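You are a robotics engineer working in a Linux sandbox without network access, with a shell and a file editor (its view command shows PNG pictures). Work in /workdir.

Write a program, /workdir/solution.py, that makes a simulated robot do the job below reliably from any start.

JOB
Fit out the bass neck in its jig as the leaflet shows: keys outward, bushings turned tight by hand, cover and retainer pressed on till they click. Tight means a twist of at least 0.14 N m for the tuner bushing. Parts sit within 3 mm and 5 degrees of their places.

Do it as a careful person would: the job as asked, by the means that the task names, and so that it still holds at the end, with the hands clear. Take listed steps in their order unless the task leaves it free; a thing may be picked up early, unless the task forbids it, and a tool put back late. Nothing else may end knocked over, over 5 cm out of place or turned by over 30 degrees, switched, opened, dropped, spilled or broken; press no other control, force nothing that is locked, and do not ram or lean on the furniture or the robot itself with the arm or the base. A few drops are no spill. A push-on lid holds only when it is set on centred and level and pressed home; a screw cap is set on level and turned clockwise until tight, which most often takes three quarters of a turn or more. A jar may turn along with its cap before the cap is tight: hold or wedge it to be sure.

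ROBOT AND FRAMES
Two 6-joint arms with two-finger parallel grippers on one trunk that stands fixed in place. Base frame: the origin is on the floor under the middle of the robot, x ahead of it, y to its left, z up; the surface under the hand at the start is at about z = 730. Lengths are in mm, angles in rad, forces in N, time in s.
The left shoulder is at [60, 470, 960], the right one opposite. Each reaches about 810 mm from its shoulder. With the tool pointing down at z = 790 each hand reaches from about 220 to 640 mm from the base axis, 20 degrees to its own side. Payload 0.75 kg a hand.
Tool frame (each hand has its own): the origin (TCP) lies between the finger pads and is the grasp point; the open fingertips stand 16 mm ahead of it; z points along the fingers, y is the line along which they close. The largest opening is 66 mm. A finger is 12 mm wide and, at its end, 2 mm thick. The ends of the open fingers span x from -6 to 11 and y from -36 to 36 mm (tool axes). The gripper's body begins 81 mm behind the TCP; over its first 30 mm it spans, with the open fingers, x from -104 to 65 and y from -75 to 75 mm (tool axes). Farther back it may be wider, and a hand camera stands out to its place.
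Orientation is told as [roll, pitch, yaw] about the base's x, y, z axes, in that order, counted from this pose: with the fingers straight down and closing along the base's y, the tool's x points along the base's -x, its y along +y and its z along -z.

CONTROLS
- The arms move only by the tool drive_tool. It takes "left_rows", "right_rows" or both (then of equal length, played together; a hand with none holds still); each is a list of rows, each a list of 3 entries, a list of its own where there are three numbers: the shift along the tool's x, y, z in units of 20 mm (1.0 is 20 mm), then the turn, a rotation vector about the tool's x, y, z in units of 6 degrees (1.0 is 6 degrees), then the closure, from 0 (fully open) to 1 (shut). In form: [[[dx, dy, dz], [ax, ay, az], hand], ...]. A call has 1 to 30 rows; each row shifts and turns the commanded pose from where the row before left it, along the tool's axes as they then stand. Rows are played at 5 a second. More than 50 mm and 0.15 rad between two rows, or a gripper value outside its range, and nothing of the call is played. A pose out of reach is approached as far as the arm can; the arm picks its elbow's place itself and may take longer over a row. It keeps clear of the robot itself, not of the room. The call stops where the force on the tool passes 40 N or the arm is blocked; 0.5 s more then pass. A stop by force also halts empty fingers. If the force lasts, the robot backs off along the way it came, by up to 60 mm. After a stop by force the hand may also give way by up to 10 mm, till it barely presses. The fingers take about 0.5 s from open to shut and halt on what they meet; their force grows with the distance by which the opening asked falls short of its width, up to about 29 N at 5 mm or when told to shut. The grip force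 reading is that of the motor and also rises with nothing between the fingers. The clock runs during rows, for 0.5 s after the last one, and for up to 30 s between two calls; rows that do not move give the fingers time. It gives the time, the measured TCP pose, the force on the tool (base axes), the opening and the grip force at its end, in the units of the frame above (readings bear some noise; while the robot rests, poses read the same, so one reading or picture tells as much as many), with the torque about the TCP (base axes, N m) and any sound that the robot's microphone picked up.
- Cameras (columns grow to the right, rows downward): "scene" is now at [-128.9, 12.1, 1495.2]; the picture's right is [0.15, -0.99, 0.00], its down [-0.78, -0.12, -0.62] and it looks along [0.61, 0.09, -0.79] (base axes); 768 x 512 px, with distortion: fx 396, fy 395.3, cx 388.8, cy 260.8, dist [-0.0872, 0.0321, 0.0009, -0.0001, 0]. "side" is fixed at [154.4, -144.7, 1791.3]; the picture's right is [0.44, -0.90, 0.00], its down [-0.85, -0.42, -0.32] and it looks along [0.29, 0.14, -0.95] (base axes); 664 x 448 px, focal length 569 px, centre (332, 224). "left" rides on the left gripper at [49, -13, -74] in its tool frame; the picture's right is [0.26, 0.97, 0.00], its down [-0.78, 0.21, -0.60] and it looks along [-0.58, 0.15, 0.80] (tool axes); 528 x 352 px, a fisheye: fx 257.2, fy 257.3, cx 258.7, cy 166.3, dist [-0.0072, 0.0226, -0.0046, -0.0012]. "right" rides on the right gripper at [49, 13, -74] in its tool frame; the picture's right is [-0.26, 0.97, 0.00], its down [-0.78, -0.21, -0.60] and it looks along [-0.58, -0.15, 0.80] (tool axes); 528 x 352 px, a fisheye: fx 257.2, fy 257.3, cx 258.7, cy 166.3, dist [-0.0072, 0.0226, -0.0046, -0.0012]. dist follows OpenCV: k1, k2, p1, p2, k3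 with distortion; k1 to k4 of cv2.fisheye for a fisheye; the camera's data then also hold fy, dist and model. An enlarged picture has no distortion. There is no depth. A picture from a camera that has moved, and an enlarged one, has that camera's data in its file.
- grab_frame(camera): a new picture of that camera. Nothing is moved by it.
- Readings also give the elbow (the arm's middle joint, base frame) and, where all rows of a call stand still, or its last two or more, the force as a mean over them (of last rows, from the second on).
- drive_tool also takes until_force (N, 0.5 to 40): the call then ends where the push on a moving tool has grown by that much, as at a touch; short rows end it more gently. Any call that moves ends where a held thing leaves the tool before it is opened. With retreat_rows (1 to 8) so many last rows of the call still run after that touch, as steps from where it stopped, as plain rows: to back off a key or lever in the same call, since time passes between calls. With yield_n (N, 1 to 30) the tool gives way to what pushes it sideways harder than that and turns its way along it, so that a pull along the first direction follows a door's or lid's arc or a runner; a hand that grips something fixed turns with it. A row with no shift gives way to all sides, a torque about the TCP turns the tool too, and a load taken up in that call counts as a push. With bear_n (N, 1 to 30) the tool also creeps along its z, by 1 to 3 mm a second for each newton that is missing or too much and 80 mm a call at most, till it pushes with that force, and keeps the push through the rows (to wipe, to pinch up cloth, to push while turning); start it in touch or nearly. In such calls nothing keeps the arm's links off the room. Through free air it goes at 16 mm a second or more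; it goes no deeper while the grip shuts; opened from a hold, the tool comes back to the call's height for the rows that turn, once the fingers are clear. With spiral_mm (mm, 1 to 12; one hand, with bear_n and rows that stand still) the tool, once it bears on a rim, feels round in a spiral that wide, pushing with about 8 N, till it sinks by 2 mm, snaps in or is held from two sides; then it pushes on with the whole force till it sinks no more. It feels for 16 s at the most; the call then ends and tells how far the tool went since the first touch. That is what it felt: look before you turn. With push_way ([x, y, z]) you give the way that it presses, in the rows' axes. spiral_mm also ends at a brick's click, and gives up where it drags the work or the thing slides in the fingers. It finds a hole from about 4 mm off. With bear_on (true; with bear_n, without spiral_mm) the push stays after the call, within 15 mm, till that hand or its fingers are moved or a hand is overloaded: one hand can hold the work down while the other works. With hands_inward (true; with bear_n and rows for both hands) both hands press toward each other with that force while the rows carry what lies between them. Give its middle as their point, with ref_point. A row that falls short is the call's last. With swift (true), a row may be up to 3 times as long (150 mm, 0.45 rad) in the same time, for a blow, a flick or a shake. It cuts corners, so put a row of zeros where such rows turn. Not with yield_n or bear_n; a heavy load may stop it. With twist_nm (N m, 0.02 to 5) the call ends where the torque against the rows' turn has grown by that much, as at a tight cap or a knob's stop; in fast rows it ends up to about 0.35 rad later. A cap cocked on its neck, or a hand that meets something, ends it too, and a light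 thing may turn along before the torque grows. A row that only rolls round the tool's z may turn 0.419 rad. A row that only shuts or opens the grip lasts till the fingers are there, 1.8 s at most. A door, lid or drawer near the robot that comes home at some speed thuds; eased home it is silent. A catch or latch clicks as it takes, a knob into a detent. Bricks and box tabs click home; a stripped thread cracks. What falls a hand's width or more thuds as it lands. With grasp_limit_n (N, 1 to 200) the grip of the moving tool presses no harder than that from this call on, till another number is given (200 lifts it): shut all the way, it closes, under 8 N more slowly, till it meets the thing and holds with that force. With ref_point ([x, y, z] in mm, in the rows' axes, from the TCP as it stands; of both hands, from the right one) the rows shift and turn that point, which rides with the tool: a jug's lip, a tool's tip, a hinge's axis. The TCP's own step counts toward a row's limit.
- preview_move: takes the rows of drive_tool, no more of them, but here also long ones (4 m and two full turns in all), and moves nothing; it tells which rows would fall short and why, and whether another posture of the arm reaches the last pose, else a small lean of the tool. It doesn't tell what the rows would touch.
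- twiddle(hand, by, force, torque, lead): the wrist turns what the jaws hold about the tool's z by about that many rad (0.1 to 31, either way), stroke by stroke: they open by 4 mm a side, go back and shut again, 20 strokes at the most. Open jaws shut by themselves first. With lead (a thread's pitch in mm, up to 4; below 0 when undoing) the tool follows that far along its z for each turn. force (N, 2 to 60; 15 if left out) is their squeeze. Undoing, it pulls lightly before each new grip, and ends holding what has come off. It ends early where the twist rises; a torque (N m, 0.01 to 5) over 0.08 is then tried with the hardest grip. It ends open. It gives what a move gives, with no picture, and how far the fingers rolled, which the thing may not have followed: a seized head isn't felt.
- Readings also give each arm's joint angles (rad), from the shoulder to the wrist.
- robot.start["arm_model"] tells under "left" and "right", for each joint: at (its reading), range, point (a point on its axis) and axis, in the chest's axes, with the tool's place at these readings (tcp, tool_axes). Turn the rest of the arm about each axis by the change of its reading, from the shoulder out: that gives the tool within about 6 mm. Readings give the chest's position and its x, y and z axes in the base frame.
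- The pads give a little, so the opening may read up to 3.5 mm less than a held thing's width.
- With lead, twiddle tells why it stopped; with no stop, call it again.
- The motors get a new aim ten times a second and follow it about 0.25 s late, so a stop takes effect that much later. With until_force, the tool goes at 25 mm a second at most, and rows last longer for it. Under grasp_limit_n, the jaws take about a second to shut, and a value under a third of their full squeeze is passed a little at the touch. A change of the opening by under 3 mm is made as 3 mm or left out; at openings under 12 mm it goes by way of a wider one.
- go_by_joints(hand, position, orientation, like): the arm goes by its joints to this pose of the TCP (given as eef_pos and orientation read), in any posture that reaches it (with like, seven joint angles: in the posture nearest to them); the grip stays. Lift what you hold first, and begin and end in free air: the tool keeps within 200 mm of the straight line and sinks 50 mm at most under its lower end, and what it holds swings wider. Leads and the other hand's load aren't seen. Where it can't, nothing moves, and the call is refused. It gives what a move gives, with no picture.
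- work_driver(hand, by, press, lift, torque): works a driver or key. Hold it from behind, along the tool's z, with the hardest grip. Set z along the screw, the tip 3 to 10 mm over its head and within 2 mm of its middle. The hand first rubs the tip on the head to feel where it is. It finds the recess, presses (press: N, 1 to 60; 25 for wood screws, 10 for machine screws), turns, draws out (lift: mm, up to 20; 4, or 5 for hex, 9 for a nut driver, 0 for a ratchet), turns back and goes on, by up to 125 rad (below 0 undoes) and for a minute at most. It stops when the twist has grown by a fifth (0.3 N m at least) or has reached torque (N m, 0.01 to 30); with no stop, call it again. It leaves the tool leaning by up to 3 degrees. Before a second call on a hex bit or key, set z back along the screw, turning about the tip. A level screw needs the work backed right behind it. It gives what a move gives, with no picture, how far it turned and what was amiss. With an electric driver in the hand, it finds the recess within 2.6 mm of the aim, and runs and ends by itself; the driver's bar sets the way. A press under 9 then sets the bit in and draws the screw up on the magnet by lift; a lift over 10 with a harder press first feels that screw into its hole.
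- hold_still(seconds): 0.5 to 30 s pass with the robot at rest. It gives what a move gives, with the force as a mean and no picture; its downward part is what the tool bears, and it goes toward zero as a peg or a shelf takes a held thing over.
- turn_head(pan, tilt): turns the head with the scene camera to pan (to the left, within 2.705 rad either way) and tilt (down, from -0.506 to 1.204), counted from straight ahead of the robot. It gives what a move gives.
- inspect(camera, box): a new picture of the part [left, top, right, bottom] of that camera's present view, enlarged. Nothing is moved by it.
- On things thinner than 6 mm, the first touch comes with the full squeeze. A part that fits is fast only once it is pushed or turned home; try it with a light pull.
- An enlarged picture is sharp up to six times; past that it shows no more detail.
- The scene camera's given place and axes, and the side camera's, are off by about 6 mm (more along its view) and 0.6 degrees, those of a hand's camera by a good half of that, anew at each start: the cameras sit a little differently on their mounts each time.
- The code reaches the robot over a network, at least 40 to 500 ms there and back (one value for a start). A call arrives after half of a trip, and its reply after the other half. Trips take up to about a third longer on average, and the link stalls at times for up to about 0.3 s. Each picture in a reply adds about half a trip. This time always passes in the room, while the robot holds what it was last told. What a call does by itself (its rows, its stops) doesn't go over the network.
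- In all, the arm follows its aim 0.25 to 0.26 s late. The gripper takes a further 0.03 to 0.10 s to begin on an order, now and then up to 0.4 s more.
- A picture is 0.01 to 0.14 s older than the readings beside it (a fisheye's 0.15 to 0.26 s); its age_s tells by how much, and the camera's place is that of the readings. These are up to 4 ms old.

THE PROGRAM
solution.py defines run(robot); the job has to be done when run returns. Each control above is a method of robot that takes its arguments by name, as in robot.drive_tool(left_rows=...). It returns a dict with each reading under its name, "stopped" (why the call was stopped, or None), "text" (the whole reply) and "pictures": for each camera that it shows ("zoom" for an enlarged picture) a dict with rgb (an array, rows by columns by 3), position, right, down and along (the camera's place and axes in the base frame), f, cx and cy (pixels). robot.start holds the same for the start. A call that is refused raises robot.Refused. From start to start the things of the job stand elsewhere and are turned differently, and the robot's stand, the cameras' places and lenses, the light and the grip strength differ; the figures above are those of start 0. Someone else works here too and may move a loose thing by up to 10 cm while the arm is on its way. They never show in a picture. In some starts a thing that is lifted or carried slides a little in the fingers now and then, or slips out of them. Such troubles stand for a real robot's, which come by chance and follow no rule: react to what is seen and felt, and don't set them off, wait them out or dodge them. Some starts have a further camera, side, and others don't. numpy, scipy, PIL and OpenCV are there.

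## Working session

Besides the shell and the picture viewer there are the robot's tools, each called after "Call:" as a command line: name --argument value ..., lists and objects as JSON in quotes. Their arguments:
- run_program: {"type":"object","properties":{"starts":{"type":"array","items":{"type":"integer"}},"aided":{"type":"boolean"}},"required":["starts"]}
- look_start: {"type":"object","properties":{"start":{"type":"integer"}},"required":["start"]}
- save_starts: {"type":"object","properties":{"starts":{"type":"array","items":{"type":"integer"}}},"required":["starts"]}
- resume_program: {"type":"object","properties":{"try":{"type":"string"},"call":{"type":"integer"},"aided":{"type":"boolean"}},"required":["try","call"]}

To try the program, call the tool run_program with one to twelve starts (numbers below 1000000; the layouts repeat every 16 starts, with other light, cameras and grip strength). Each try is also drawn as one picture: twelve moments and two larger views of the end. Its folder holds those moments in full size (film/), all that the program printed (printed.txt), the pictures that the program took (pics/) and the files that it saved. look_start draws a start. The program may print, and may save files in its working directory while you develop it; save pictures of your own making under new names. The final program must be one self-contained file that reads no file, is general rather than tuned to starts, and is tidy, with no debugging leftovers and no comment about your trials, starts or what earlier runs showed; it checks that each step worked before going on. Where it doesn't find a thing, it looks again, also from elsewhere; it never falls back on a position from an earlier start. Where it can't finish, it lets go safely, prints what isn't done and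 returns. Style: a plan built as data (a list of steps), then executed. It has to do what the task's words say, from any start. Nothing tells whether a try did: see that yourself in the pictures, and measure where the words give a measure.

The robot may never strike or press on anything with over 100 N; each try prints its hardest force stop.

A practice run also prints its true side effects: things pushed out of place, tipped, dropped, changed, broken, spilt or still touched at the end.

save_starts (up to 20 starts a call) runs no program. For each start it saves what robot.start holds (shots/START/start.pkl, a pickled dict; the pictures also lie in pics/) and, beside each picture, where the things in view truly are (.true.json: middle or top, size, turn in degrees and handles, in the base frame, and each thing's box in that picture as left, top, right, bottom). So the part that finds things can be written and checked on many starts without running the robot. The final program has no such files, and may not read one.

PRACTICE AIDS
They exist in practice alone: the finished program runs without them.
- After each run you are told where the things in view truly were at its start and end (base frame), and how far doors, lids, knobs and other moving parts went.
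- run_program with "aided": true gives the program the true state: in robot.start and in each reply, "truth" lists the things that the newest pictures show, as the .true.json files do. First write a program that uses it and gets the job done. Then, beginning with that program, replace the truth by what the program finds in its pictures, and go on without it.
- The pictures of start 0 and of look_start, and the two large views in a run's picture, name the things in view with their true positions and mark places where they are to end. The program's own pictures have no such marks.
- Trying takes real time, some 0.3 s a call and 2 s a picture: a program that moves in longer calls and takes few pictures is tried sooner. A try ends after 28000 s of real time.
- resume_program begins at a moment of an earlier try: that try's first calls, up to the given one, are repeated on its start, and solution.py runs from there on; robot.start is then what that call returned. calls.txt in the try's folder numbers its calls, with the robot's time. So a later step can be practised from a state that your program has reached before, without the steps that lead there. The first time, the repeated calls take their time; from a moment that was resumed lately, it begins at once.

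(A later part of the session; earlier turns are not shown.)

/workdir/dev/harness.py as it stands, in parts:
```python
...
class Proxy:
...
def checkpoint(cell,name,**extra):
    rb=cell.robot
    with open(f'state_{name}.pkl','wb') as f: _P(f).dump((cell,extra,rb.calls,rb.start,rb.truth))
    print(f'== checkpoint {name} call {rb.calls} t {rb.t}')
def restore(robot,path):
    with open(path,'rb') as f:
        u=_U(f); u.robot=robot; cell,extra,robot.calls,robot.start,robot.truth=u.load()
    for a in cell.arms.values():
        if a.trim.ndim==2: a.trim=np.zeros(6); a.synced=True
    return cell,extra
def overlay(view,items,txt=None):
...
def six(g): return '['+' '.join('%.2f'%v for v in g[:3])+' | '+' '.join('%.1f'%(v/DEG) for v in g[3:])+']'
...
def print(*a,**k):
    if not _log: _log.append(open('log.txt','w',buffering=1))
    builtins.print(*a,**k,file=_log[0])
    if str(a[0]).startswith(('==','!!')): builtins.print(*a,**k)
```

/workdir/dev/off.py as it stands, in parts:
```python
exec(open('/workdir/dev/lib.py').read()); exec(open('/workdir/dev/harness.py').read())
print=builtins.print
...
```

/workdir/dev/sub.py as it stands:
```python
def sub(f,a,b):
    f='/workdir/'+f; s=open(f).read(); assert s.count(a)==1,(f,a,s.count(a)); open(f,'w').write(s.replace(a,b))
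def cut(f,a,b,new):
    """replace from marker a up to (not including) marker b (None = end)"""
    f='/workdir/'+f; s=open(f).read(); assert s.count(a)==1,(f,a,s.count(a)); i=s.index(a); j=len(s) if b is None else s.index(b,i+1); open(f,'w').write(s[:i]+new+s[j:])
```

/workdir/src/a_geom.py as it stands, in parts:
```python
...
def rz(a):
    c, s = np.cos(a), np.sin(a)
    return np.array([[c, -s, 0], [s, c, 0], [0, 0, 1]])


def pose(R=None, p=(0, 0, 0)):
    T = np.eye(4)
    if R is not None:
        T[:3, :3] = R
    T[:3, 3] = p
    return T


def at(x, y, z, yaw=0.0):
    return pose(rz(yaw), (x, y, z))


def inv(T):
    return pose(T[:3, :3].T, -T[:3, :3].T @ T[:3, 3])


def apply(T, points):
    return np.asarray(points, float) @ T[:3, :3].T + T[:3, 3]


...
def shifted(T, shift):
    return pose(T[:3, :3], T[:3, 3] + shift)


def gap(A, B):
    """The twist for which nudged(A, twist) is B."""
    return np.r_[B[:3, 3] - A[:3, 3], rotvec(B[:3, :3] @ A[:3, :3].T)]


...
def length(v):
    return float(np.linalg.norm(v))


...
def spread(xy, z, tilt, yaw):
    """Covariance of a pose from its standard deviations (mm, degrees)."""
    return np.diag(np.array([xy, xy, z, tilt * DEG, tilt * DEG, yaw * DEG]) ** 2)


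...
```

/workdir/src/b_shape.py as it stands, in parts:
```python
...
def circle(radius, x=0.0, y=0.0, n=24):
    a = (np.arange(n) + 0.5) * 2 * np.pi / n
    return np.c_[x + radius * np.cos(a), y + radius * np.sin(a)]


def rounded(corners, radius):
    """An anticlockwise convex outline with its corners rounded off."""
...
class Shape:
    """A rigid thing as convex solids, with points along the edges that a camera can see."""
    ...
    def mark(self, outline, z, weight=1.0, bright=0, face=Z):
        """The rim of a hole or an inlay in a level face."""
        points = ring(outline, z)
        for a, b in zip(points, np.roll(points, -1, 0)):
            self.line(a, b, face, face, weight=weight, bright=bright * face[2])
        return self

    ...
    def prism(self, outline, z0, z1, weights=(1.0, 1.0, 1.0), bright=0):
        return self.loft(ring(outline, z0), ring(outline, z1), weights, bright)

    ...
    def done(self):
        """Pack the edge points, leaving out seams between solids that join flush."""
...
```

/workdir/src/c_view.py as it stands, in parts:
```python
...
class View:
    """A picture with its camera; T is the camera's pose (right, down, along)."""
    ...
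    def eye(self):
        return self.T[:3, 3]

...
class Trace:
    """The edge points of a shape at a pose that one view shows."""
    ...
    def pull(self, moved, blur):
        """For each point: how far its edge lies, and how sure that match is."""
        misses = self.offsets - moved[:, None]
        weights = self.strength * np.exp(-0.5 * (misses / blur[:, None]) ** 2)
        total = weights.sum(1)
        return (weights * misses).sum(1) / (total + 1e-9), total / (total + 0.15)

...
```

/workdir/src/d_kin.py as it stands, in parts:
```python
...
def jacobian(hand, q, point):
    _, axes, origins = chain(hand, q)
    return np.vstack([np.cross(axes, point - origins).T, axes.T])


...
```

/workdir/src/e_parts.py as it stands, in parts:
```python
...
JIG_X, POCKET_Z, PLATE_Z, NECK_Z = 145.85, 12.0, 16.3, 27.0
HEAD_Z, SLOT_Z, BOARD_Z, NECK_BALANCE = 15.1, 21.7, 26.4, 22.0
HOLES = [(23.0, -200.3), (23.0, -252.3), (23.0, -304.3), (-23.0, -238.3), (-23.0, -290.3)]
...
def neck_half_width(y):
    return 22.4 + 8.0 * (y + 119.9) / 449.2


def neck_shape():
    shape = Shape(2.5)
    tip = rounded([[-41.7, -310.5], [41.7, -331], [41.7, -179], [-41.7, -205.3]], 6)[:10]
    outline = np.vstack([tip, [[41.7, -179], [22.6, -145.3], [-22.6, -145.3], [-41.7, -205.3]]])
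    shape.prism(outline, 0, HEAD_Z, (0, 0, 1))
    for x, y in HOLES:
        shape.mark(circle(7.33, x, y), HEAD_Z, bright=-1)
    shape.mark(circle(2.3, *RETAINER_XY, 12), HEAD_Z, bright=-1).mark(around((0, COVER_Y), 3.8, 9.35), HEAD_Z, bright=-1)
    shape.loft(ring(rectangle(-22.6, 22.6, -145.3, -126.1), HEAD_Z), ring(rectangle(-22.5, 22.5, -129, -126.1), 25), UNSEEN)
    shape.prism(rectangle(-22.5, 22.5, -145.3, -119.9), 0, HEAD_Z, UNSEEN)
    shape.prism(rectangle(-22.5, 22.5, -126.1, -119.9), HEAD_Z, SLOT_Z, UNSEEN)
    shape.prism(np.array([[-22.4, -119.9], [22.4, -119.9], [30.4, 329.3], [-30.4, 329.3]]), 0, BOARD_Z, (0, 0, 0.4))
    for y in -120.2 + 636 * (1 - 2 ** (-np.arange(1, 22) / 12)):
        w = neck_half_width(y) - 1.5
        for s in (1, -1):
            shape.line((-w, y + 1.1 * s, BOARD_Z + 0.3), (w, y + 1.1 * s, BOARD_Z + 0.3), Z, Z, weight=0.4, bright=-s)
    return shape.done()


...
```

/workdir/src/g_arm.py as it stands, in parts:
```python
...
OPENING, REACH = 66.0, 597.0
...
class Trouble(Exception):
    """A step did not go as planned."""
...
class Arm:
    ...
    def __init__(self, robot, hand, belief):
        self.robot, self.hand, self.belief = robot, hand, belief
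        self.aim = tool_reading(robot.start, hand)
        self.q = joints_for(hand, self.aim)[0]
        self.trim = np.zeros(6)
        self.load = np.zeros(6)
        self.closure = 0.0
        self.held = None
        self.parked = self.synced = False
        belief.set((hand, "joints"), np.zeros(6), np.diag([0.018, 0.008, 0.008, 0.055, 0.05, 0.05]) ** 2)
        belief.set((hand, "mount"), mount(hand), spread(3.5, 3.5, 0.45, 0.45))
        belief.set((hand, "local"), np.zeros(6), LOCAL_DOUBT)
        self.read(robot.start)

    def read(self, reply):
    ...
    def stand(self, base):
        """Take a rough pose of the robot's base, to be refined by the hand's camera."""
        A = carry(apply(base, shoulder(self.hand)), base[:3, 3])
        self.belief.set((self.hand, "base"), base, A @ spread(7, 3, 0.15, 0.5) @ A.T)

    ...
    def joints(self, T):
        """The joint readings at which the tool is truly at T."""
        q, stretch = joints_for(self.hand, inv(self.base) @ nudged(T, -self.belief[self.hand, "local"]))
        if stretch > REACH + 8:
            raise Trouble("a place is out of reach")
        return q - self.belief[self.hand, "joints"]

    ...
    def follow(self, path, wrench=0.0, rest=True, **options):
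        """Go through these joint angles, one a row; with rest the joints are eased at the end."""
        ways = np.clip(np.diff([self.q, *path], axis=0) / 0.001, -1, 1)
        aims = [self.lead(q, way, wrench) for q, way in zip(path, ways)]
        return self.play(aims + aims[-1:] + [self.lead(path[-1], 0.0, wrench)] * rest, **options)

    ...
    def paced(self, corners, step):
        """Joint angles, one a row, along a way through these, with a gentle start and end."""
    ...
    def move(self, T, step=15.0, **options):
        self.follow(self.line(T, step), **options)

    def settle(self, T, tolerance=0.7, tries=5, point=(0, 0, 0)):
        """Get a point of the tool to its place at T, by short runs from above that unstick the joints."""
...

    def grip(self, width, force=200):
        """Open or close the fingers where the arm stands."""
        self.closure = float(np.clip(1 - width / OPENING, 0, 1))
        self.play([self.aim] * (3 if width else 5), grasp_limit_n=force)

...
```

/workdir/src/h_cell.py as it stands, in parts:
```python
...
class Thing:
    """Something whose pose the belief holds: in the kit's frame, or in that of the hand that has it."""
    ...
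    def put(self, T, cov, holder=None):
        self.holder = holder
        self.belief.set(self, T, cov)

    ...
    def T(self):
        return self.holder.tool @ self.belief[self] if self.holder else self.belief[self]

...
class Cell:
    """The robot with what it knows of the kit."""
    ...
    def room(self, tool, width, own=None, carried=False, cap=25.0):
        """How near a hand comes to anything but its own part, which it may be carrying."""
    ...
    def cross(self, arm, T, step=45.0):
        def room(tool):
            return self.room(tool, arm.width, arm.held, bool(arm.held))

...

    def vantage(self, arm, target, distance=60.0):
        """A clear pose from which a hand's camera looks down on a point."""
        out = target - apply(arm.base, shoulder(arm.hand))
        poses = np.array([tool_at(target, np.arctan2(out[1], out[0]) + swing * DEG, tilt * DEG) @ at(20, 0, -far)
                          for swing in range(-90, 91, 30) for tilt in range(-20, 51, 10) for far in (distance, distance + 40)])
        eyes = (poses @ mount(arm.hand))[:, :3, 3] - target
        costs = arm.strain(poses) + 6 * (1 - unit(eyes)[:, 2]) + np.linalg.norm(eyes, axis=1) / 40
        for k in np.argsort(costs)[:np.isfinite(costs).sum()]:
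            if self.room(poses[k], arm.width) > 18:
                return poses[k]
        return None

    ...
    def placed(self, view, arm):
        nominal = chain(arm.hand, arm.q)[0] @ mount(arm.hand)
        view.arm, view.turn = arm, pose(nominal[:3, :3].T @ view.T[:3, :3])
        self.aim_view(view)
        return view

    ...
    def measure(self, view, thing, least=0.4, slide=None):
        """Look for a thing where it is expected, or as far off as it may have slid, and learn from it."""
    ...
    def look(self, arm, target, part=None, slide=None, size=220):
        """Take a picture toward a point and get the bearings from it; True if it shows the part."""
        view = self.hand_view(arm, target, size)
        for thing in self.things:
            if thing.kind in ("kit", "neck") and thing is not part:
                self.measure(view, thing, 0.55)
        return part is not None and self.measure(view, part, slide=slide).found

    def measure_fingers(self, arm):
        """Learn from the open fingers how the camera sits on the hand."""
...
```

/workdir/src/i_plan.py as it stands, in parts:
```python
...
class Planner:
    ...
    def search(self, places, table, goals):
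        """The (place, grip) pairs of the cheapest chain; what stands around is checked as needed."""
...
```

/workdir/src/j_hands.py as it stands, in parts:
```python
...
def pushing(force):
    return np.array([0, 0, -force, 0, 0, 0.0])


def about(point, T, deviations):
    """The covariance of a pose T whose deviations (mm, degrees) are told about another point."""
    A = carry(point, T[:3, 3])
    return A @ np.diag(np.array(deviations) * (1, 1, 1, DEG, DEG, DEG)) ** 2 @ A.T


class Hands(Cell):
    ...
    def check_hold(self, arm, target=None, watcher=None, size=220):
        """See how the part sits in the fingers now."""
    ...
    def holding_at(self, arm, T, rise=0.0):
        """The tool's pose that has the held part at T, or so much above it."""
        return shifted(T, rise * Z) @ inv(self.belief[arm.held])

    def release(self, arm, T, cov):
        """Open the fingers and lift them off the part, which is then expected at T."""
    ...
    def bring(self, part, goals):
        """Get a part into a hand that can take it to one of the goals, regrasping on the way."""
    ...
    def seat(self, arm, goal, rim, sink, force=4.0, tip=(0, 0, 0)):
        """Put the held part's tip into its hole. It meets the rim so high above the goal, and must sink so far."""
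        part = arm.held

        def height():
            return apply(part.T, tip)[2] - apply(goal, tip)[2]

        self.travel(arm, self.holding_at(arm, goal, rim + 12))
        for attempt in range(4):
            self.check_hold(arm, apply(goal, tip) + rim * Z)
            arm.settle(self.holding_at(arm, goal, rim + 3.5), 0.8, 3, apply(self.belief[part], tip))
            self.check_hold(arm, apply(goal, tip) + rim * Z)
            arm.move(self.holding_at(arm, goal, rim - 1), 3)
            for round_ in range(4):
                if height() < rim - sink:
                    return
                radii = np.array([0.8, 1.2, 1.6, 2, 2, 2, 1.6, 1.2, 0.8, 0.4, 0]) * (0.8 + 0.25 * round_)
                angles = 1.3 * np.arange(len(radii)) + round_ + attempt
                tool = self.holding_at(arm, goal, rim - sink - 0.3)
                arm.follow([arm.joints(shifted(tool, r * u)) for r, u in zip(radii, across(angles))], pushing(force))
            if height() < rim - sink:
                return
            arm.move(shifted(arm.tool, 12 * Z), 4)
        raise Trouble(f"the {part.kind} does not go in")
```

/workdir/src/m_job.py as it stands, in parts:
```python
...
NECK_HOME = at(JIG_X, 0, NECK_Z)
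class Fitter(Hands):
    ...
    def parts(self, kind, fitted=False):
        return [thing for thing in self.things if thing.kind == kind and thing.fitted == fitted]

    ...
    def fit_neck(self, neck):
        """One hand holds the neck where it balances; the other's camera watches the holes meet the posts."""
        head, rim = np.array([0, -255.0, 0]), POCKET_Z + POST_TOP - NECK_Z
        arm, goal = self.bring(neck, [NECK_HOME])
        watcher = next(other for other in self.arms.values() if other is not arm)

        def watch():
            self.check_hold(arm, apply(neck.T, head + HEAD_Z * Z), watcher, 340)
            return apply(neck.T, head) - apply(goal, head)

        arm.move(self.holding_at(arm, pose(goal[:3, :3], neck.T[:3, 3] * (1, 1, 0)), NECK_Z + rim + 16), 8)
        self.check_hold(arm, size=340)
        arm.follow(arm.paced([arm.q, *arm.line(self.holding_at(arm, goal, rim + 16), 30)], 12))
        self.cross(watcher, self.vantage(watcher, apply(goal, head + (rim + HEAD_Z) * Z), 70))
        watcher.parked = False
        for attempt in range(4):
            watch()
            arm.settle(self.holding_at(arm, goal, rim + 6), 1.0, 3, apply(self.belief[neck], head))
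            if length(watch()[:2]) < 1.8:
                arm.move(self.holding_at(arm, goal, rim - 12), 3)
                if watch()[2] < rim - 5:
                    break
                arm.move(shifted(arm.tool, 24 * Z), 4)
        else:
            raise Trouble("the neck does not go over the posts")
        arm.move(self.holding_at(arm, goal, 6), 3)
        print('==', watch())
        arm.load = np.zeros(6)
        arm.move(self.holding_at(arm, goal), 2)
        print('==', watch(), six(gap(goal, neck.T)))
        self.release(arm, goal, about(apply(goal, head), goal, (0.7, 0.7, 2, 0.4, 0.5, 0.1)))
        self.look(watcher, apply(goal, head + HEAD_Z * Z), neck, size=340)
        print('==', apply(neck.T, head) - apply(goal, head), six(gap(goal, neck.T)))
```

View /tmp/a.png

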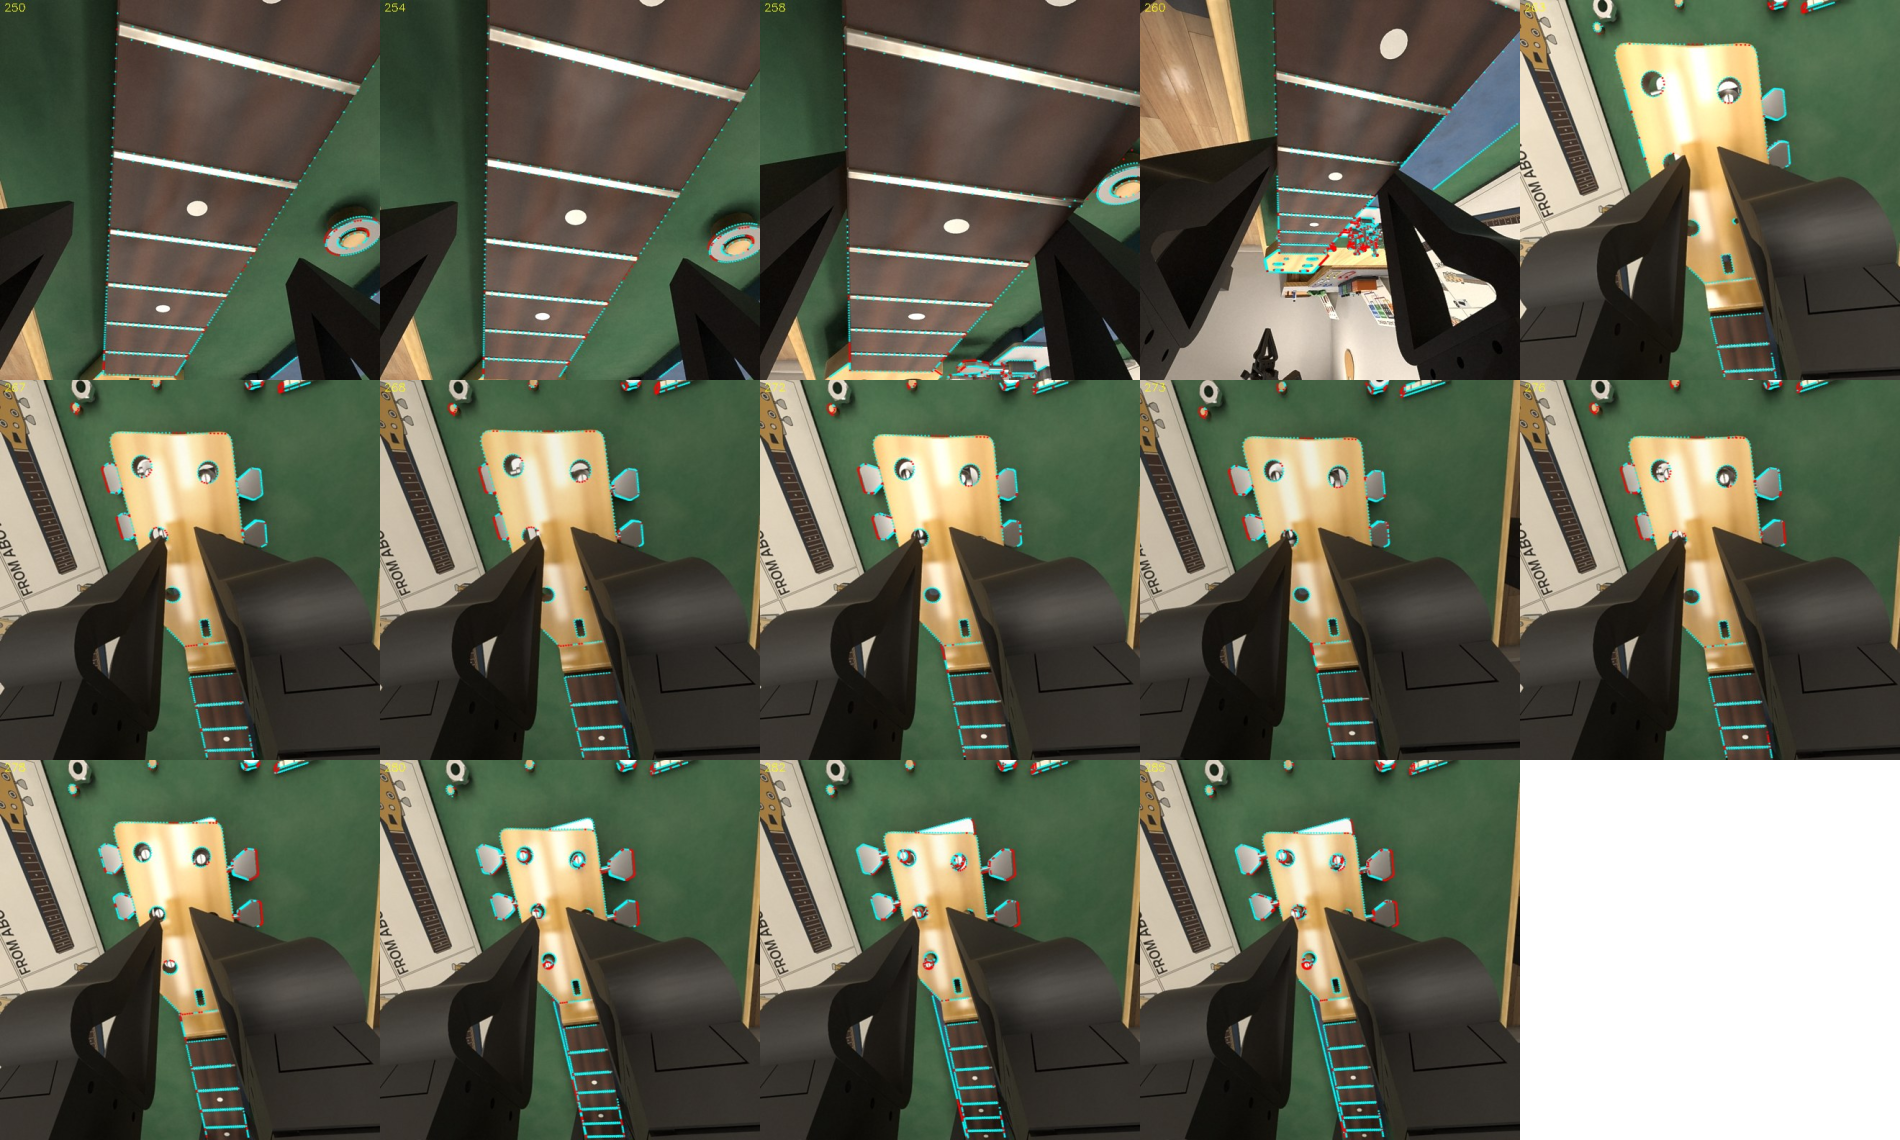

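```bash
cd /workdir; cat > dev/views012.py <<'E'
exec(open('/workdir/dev/lib.py').read())
def views012(use=('kit',)):
    log=pickle.load(open('/workdir/runs/012_start10/log.pkl','rb'))
    class Fake:
        start=pickle.load(open('/workdir/shots/10/start.pkl','rb'))
        def inspect(s,camera,box): return {'pictures':{'zoom':s.pic}}
    rb=Fake(); c=Cell(rb); B=c.belief
    [a.stand(inv(at(296,93,741,.005))) for a in c.arms.values()]
    neck=Thing('neck',B,np.eye(4),spread(.3,.1,.05,.1)); c.things.append(neck); V={}
    for rep in range(2):
      for h,order in (('right',list(range(16,96,2))),('left',list(range(130,178,2))+list(range(96,130,2)))):
        a=c.arms[h]
        if not rep: a.read(log[order[0]]['r']); rb.pic=log[order[0]]['pic']; c.measure_fingers(a)
        for n,i in enumerate(order):
            a.read(log[i]['r']); v=c.placed(View(log[i+rep]['pic']),a)
            for x in (c.kit,neck):
                if x.kind in use: c.measure(v,x,.55)
            v.tag=log[i]['tag']; V[i+rep]=v
    return V,c
def fit_params(build,par,views,T=np.eye(4),others=(),blurs=(3,2,1.5,1,1),poses=None):
    """fit shape parameters (and optionally a pose) with fixed cameras"""
    from scipy.spatial import cKDTree
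    par=dict(par); keys=list(par); orig=Shape.line; done=Shape.done; counts=[]
    def make(p,record):
        if record: counts.clear()
        it=iter(counts); raw=[]
        def line(self,a,b,face,other,smooth=False,weight=1.0,bright=0):
            a,b=np.asarray(a,float),np.asarray(b,float); size=length(b-a)
            if record: n=max(1,int(round(size/self.step))); counts.append(n)
            else: n=next(it)
            for k in range(n): self.rows.append(np.r_[a+(b-a)*(k+.5)/n,(b-a)/size,face,other,smooth,weight*size/n,bright])
            return self
        def d(self): raw.append(np.array(self.rows)[:,:3]); return done(self) if record else self
        Shape.line=line; Shape.done=d
        try: S=build(**p)
        finally: Shape.line=orig; Shape.done=done
        return S,raw[-1]
    p0=dict(par); n=len(keys)
    for blur in blurs:
        S,raw=make(par,True); tree=cKDTree(raw); dP=np.stack([(make({**par,k:par[k]+.01},False)[1]-raw)/.01 for k in keys],-1); trs=[]
        for v in views:
            U=getattr(v,'pose',T); t=Trace(v,S,U,others,most=1500).search(2.5*blur+2)
            if len(t.uv): trs.append((t,np.einsum('ni,nik->nk',t.jacobian[:,:3]@U[:3,:3],dP[tree.query(t.points)[1]])))
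        x=np.zeros(n)
        for _ in range(5):
            H=np.eye(n)/4; b=(np.array([p0[k]-par[k] for k in keys])-x)/4
            for t,J in trs:
                miss,sure=t.pull(J@x,np.hypot(blur,.2*t.scale)); w=sure*t.span/12/(.15*blur**2+(.12*t.scale)**2); H+=J.T@(J*w[:,None]); b+=J.T@(w*miss)
            x+=np.linalg.solve(H,b)
        for i,k in enumerate(keys): par[k]+=x[i]
    print(' '.join(f'{k}={par[k]:.2f}±{s:.2f}' for k,s in zip(keys,np.sqrt(np.diag(np.linalg.inv(H))))))
    return par,make(par,True)[0]
E
cat > /tmp/p.py <<'E'
exec(open('/workdir/dev/views012.py').read())
V,c=views012()
def head(hz,w0,w1,y0,y1,r,hx,hy,sx,sy):
    s=Shape(2.5); tip = rounded([[-w0, y0], [w1, y1], [w1, -179], [-w0, -205.3]], 6)[:10]
    s.prism(np.vstack([tip, [[w1, -179], [22.6, -145.3], [-22.6, -145.3], [-w0, -205.3]]]),0,hz,(0,0,1))
    for x,y in HOLES: s.mark(circle(r,x*sx/23+hx,y+hy+(y+252)*sy/52),hz,bright=-1)
    return s.done()
vs=[v for i,v in V.items() if i%2 and i<96]
fit_params(head,dict(hz=15.1,w0=41.7,w1=41.7,y0=-310.5,y1=-331,r=7.33,hx=0,hy=0,sx=23,sy=0),vs)
def board(bz,fz,w0,w1,x,y0,L,t):
    s=Shape(2.5); s.prism(np.array([[x-w0, -119.9], [x+w0, -119.9], [x+w1, 329.3], [x-w1, 329.3]]), 0, bz, (0, 0, 0.4))
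    for y in y0 + L * (1 - 2 ** (-np.arange(1, 22) / 12)):
        w = neck_half_width(y) - 1.5
        for k in (1, -1): s.line((-w, y + t * k, fz), (w, y + t * k, fz), Z, Z, weight=0.4, bright=-k)
    return s.done()
for vs in ([v for i,v in V.items() if i%2 and i<96],[v for i,v in V.items() if i%2 and i>96]):
    fit_params(board,dict(bz=26.4,fz=26.7,w0=22.4,w1=30.4,x=0,y0=-120.2,L=636,t=1.1),vs)
E
python /tmp/p.py
```

```text
hz=15.38±0.01 w0=41.90±0.02 w1=41.54±0.01 y0=-310.60±0.06 y1=-330.63±0.07 r=7.36±0.01 hx=-0.10±0.01 hy=-0.01±0.01 sx=23.04±0.01 sy=0.03±0.02
bz=27.09±0.03 fz=27.70±0.06 w0=22.26±0.03 w1=31.06±0.21 x=-0.16±0.02 y0=-119.93±0.04 L=633.87±0.58 t=1.12±0.02
bz=27.14±0.02 fz=27.89±0.01 w0=22.25±0.03 w1=30.23±0.02 x=-0.00±0.01 y0=-120.11±0.02 L=635.45±0.04 t=1.01±0.01
```

```bash
cd /workdir; python - <<'E'
exec(open('/workdir/dev/sub.py').read())
sub('src/e_parts.py','= 15.1, 21.7, 26.4, 22.0','= 15.2, 21.7, 27.0, 22.0')
sub('src/e_parts.py','for y in -120.2 + 636 *','for y in -120.1 + 635.4 *')
sub('src/e_parts.py','''(-w, y + 1.1 * s, BOARD_Z + 0.3), (w, y + 1.1 * s, BOARD_Z + 0.3)''','''(-w, y + 1.05 * s, BOARD_Z + 0.7), (w, y + 1.05 * s, BOARD_Z + 0.7)''')
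sub('src/e_parts.py','[[-22.4, -119.9], [22.4, -119.9], [30.4, 329.3], [-30.4, 329.3]]','[[-22.3, -119.9], [22.3, -119.9], [30.3, 329.3], [-30.3, 329.3]]')
cut('src/j_hands.py','                radii = np','            if height() < rim - sink:\n                return\n            arm.move(shifted','''                arm.stir(self.holding_at(arm, goal, rim - sink - 0.3), 1.6 + 0.5 * round_, pushing(force))
''')
sub('src/g_arm.py','''    def grip(self''','''    def stir(self, T, radius, wrench):
        """Spiral out from T and back in the level plane while exerting a wrench."""
        self.phase += 2.4
        shares = (0.4, 0.6, 0.8, 1, 1, 1, 0.8, 0.6, 0.4, 0.2, 0)
        self.follow([self.joints(shifted(T, radius * share * rz(self.phase + 1.3 * k) @ X))
                     for k, share in enumerate(shares)], wrench)

    def grip(self''')
sub('src/g_arm.py','''        self.closure = 0.0
''','''        self.closure = self.phase = 0.0
''')
sub('dev/harness.py','''    return cell,extra''','''        a.phase=getattr(a,'phase',0.)
    return cell,extra''')
sub('src/h_cell.py','''    def vantage(self, arm, target, distance=60.0):''','''    def vantage(self, arm, target, distance=60.0, lowest=0.0):''')
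sub('src/h_cell.py','''            if self.room(poses[k], arm.width) > 18:''','''            if self.room(shifted(poses[k], -lowest * Z), OPENING) > 18:''')
cut('src/m_job.py','        arm, goal = self.bring(neck',None,'''        arm, goal = self.bring(neck, [NECK_HOME])
        watcher = next(other for other in self.arms.values() if other is not arm)
        watcher.closure, watcher.parked = 0.0, False
        self.cross(watcher, self.vantage(watcher, apply(goal, head + 50 * Z), 70, 45))
        self.look(watcher, apply(goal, head), size=300)

        def watch():
            self.check_hold(arm, apply(neck.T, head + HEAD_Z * Z), watcher, 300)
            return apply(neck.T, head) - apply(goal, head)

        arm.move(self.holding_at(arm, pose(goal[:3, :3], neck.T[:3, 3] * (1, 1, 0)), NECK_Z + rim + 16), 8)
        self.check_hold(arm, size=340)
        arm.follow(arm.paced([arm.q, *arm.line(self.holding_at(arm, goal, rim + 16), 30)], 12))
        watch()
        for attempt in range(5):
            arm.settle(self.holding_at(arm, goal, rim + 7), 1.2, 3, apply(self.belief[neck], head))
            if length(watch()[:2]) < 2.0:
                arm.move(self.holding_at(arm, goal, rim - 13), 3)
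                if watch()[2] < rim - 5:
                    break
                arm.move(shifted(arm.tool, 24 * Z), 4)
        else:
            raise Trouble("the neck does not go over the posts")
        arm.move(self.holding_at(arm, goal, 2), 3)
        for attempt in range(6):
            print('==', watch(), six(gap(goal, neck.T)))
            if watch()[2] < 1.2:
                break
            arm.stir(self.holding_at(arm, goal), 1.5 + 0.4 * attempt, pushing(4))
        self.release(arm, goal, about(apply(goal, head), goal, (0.7, 0.7, 2, 0.3, 0.5, 0.1)))
        self.look(watcher, apply(goal, head + HEAD_Z * Z), neck, size=300)
        print('==', apply(neck.T, head) - apply(goal, head), six(gap(goal, neck.T)))
''')
E
cat > dev/e8.py <<'E'
def run(robot):
    cell,_=restore(Proxy(robot),'/workdir/runs/022_start5/state_tuners.pkl')
    neck=cell.parts('neck')[0]; neck.put(np.eye(4),spread(.5,.1,.05,.1))
    cell.fit_neck(neck); neck.fitted=True
    checkpoint(cell,'neck')
E
dev/mk dev/common.py dev/e8.py
```

```text
(no output)
```

Call:
resume_program --try "022_start5" --call 246

```text
start 5: the program ran to its end; ended at 650 s after 36 calls; force stops 0; side effects: none; picture: runs/026_start5/film.png
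truly, at the start (base frame, mm): bass neck middle [344.0, 45.0, 753.0], turned -90.0 degrees; bass tuner middle [626.0, 381.0, 766.0], turned 45.0 degrees; tuner washer middle [416.0, 275.0, 749.0], turned -90.0 degrees; bass tuner middle [590.0, 278.0, 766.0], turned -90.0 degrees; tuner washer middle [416.0, 219.0, 749.0], turned -90.0 degrees; bass tuner middle [590.0, 216.0, 766.0], turned -90.0 degrees; tuner washer middle [416.0, 163.0, 749.0], turned -90.0 degrees; bass tuner middle [590.0, 154.0, 766.0], turned -90.0 degrees; tuner washer middle [416.0, 107.0, 749.0], turned -90.0 degrees; bass tuner middle [590.0, 92.0, 766.0], turned -90.0 degrees; tuner washer middle [416.0, 51.0, 749.0], turned -90.0 degrees; bone nut middle [358.0, -315.0, 744.0], turned 92.0 degrees; tuner bushing middle [405.0, -327.0, 748.0], turned -4.0 degrees; tuner bushing middle [453.0, -403.0, 748.0], turned -90.0 degrees; tuner bushing middle [504.0, -376.0, 748.0], turned 120.0 degrees; tuner bushing middle [541.0, -403.0, 748.0], turned -90.0 degrees
truly, at the end (base frame, mm): bass neck middle [489.0, 46.0, 780.0], turned -90.0 degrees; bass tuner middle [446.0, -186.0, 778.0], turned 90.0 degrees; tuner washer middle [416.0, 275.0, 749.0], turned -90.0 degrees; bass tuner middle [446.0, -238.0, 778.0], turned 90.0 degrees; tuner washer middle [416.0, 219.0, 749.0], turned -90.0 degrees; bass tuner middle [535.0, -162.0, 778.0], turned -90.0 degrees; tuner washer middle [416.0, 163.0, 749.0], turned -90.0 degrees; bass tuner middle [535.0, -214.0, 778.0], turned -90.0 degrees; tuner washer middle [416.0, 107.0, 749.0], turned -90.0 degrees; bass tuner middle [535.0, -266.0, 778.0], turned -91.0 degrees; tuner washer middle [416.0, 51.0, 749.0], turned -90.0 degrees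; bone nut middle [358.0, -315.0, 744.0], turned 92.0 degrees; tuner bushing middle [405.0, -327.0, 748.0], turned -4.0 degrees; tuner bushing middle [453.0, -403.0, 748.0], turned -90.0 degrees; tuner bushing middle [504.0, -376.0, 748.0], turned 120.0 degrees; tuner bushing middle [541.0, -403.0, 748.0], turned -90.0 degrees
== [ 0.33 -0.69  4.82] [0.81 -0.70 2.56 | -0.5 -0.1 -0.1]
== [-0.88  0.49 -1.14] [-1.32 0.48 -2.89 | -0.4 0.1 0.1]
== [-0.9   0.44 -1.32] [-1.40 0.43 -2.97 | -0.4 -0.1 0.1]
== checkpoint neck call 282 t 649.2
```

```bash
cd /workdir && ls && wc -l src/*.py dev/*.py
```

```text
dev
pics
runs
shots
solution.py
src
start0
   112 src/a_geom.py
   128 src/b_shape.py
   161 src/c_view.py
    63 src/d_kin.py
   136 src/e_parts.py
    46 src/f_belief.py
   181 src/g_arm.py
   193 src/h_cell.py
   173 src/i_plan.py
   126 src/j_hands.py
    62 src/m_job.py
    92 dev/base0.py
    23 dev/common.py
    32 dev/e1.py
    12 dev/e2.py
    15 dev/e3.py
    14 dev/e4.py
    18 dev/e5.py
     7 dev/e6.py
    16 dev/e7.py
     5 dev/e8.py
    94 dev/harness.py
     6 dev/k12.py
    18 dev/kf012.py
    13 dev/kin0.py
   102 dev/lib.py
    37 dev/m1.py
    37 dev/m2.py
    88 dev/m3.py
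    30 dev/m4.py
    35 dev/m5.py
    28 dev/m6.py
     4 dev/off.py
    15 dev/ortho.py
    27 dev/plot.py
     5 dev/sub.py
    52 dev/views012.py
  2206 total
```

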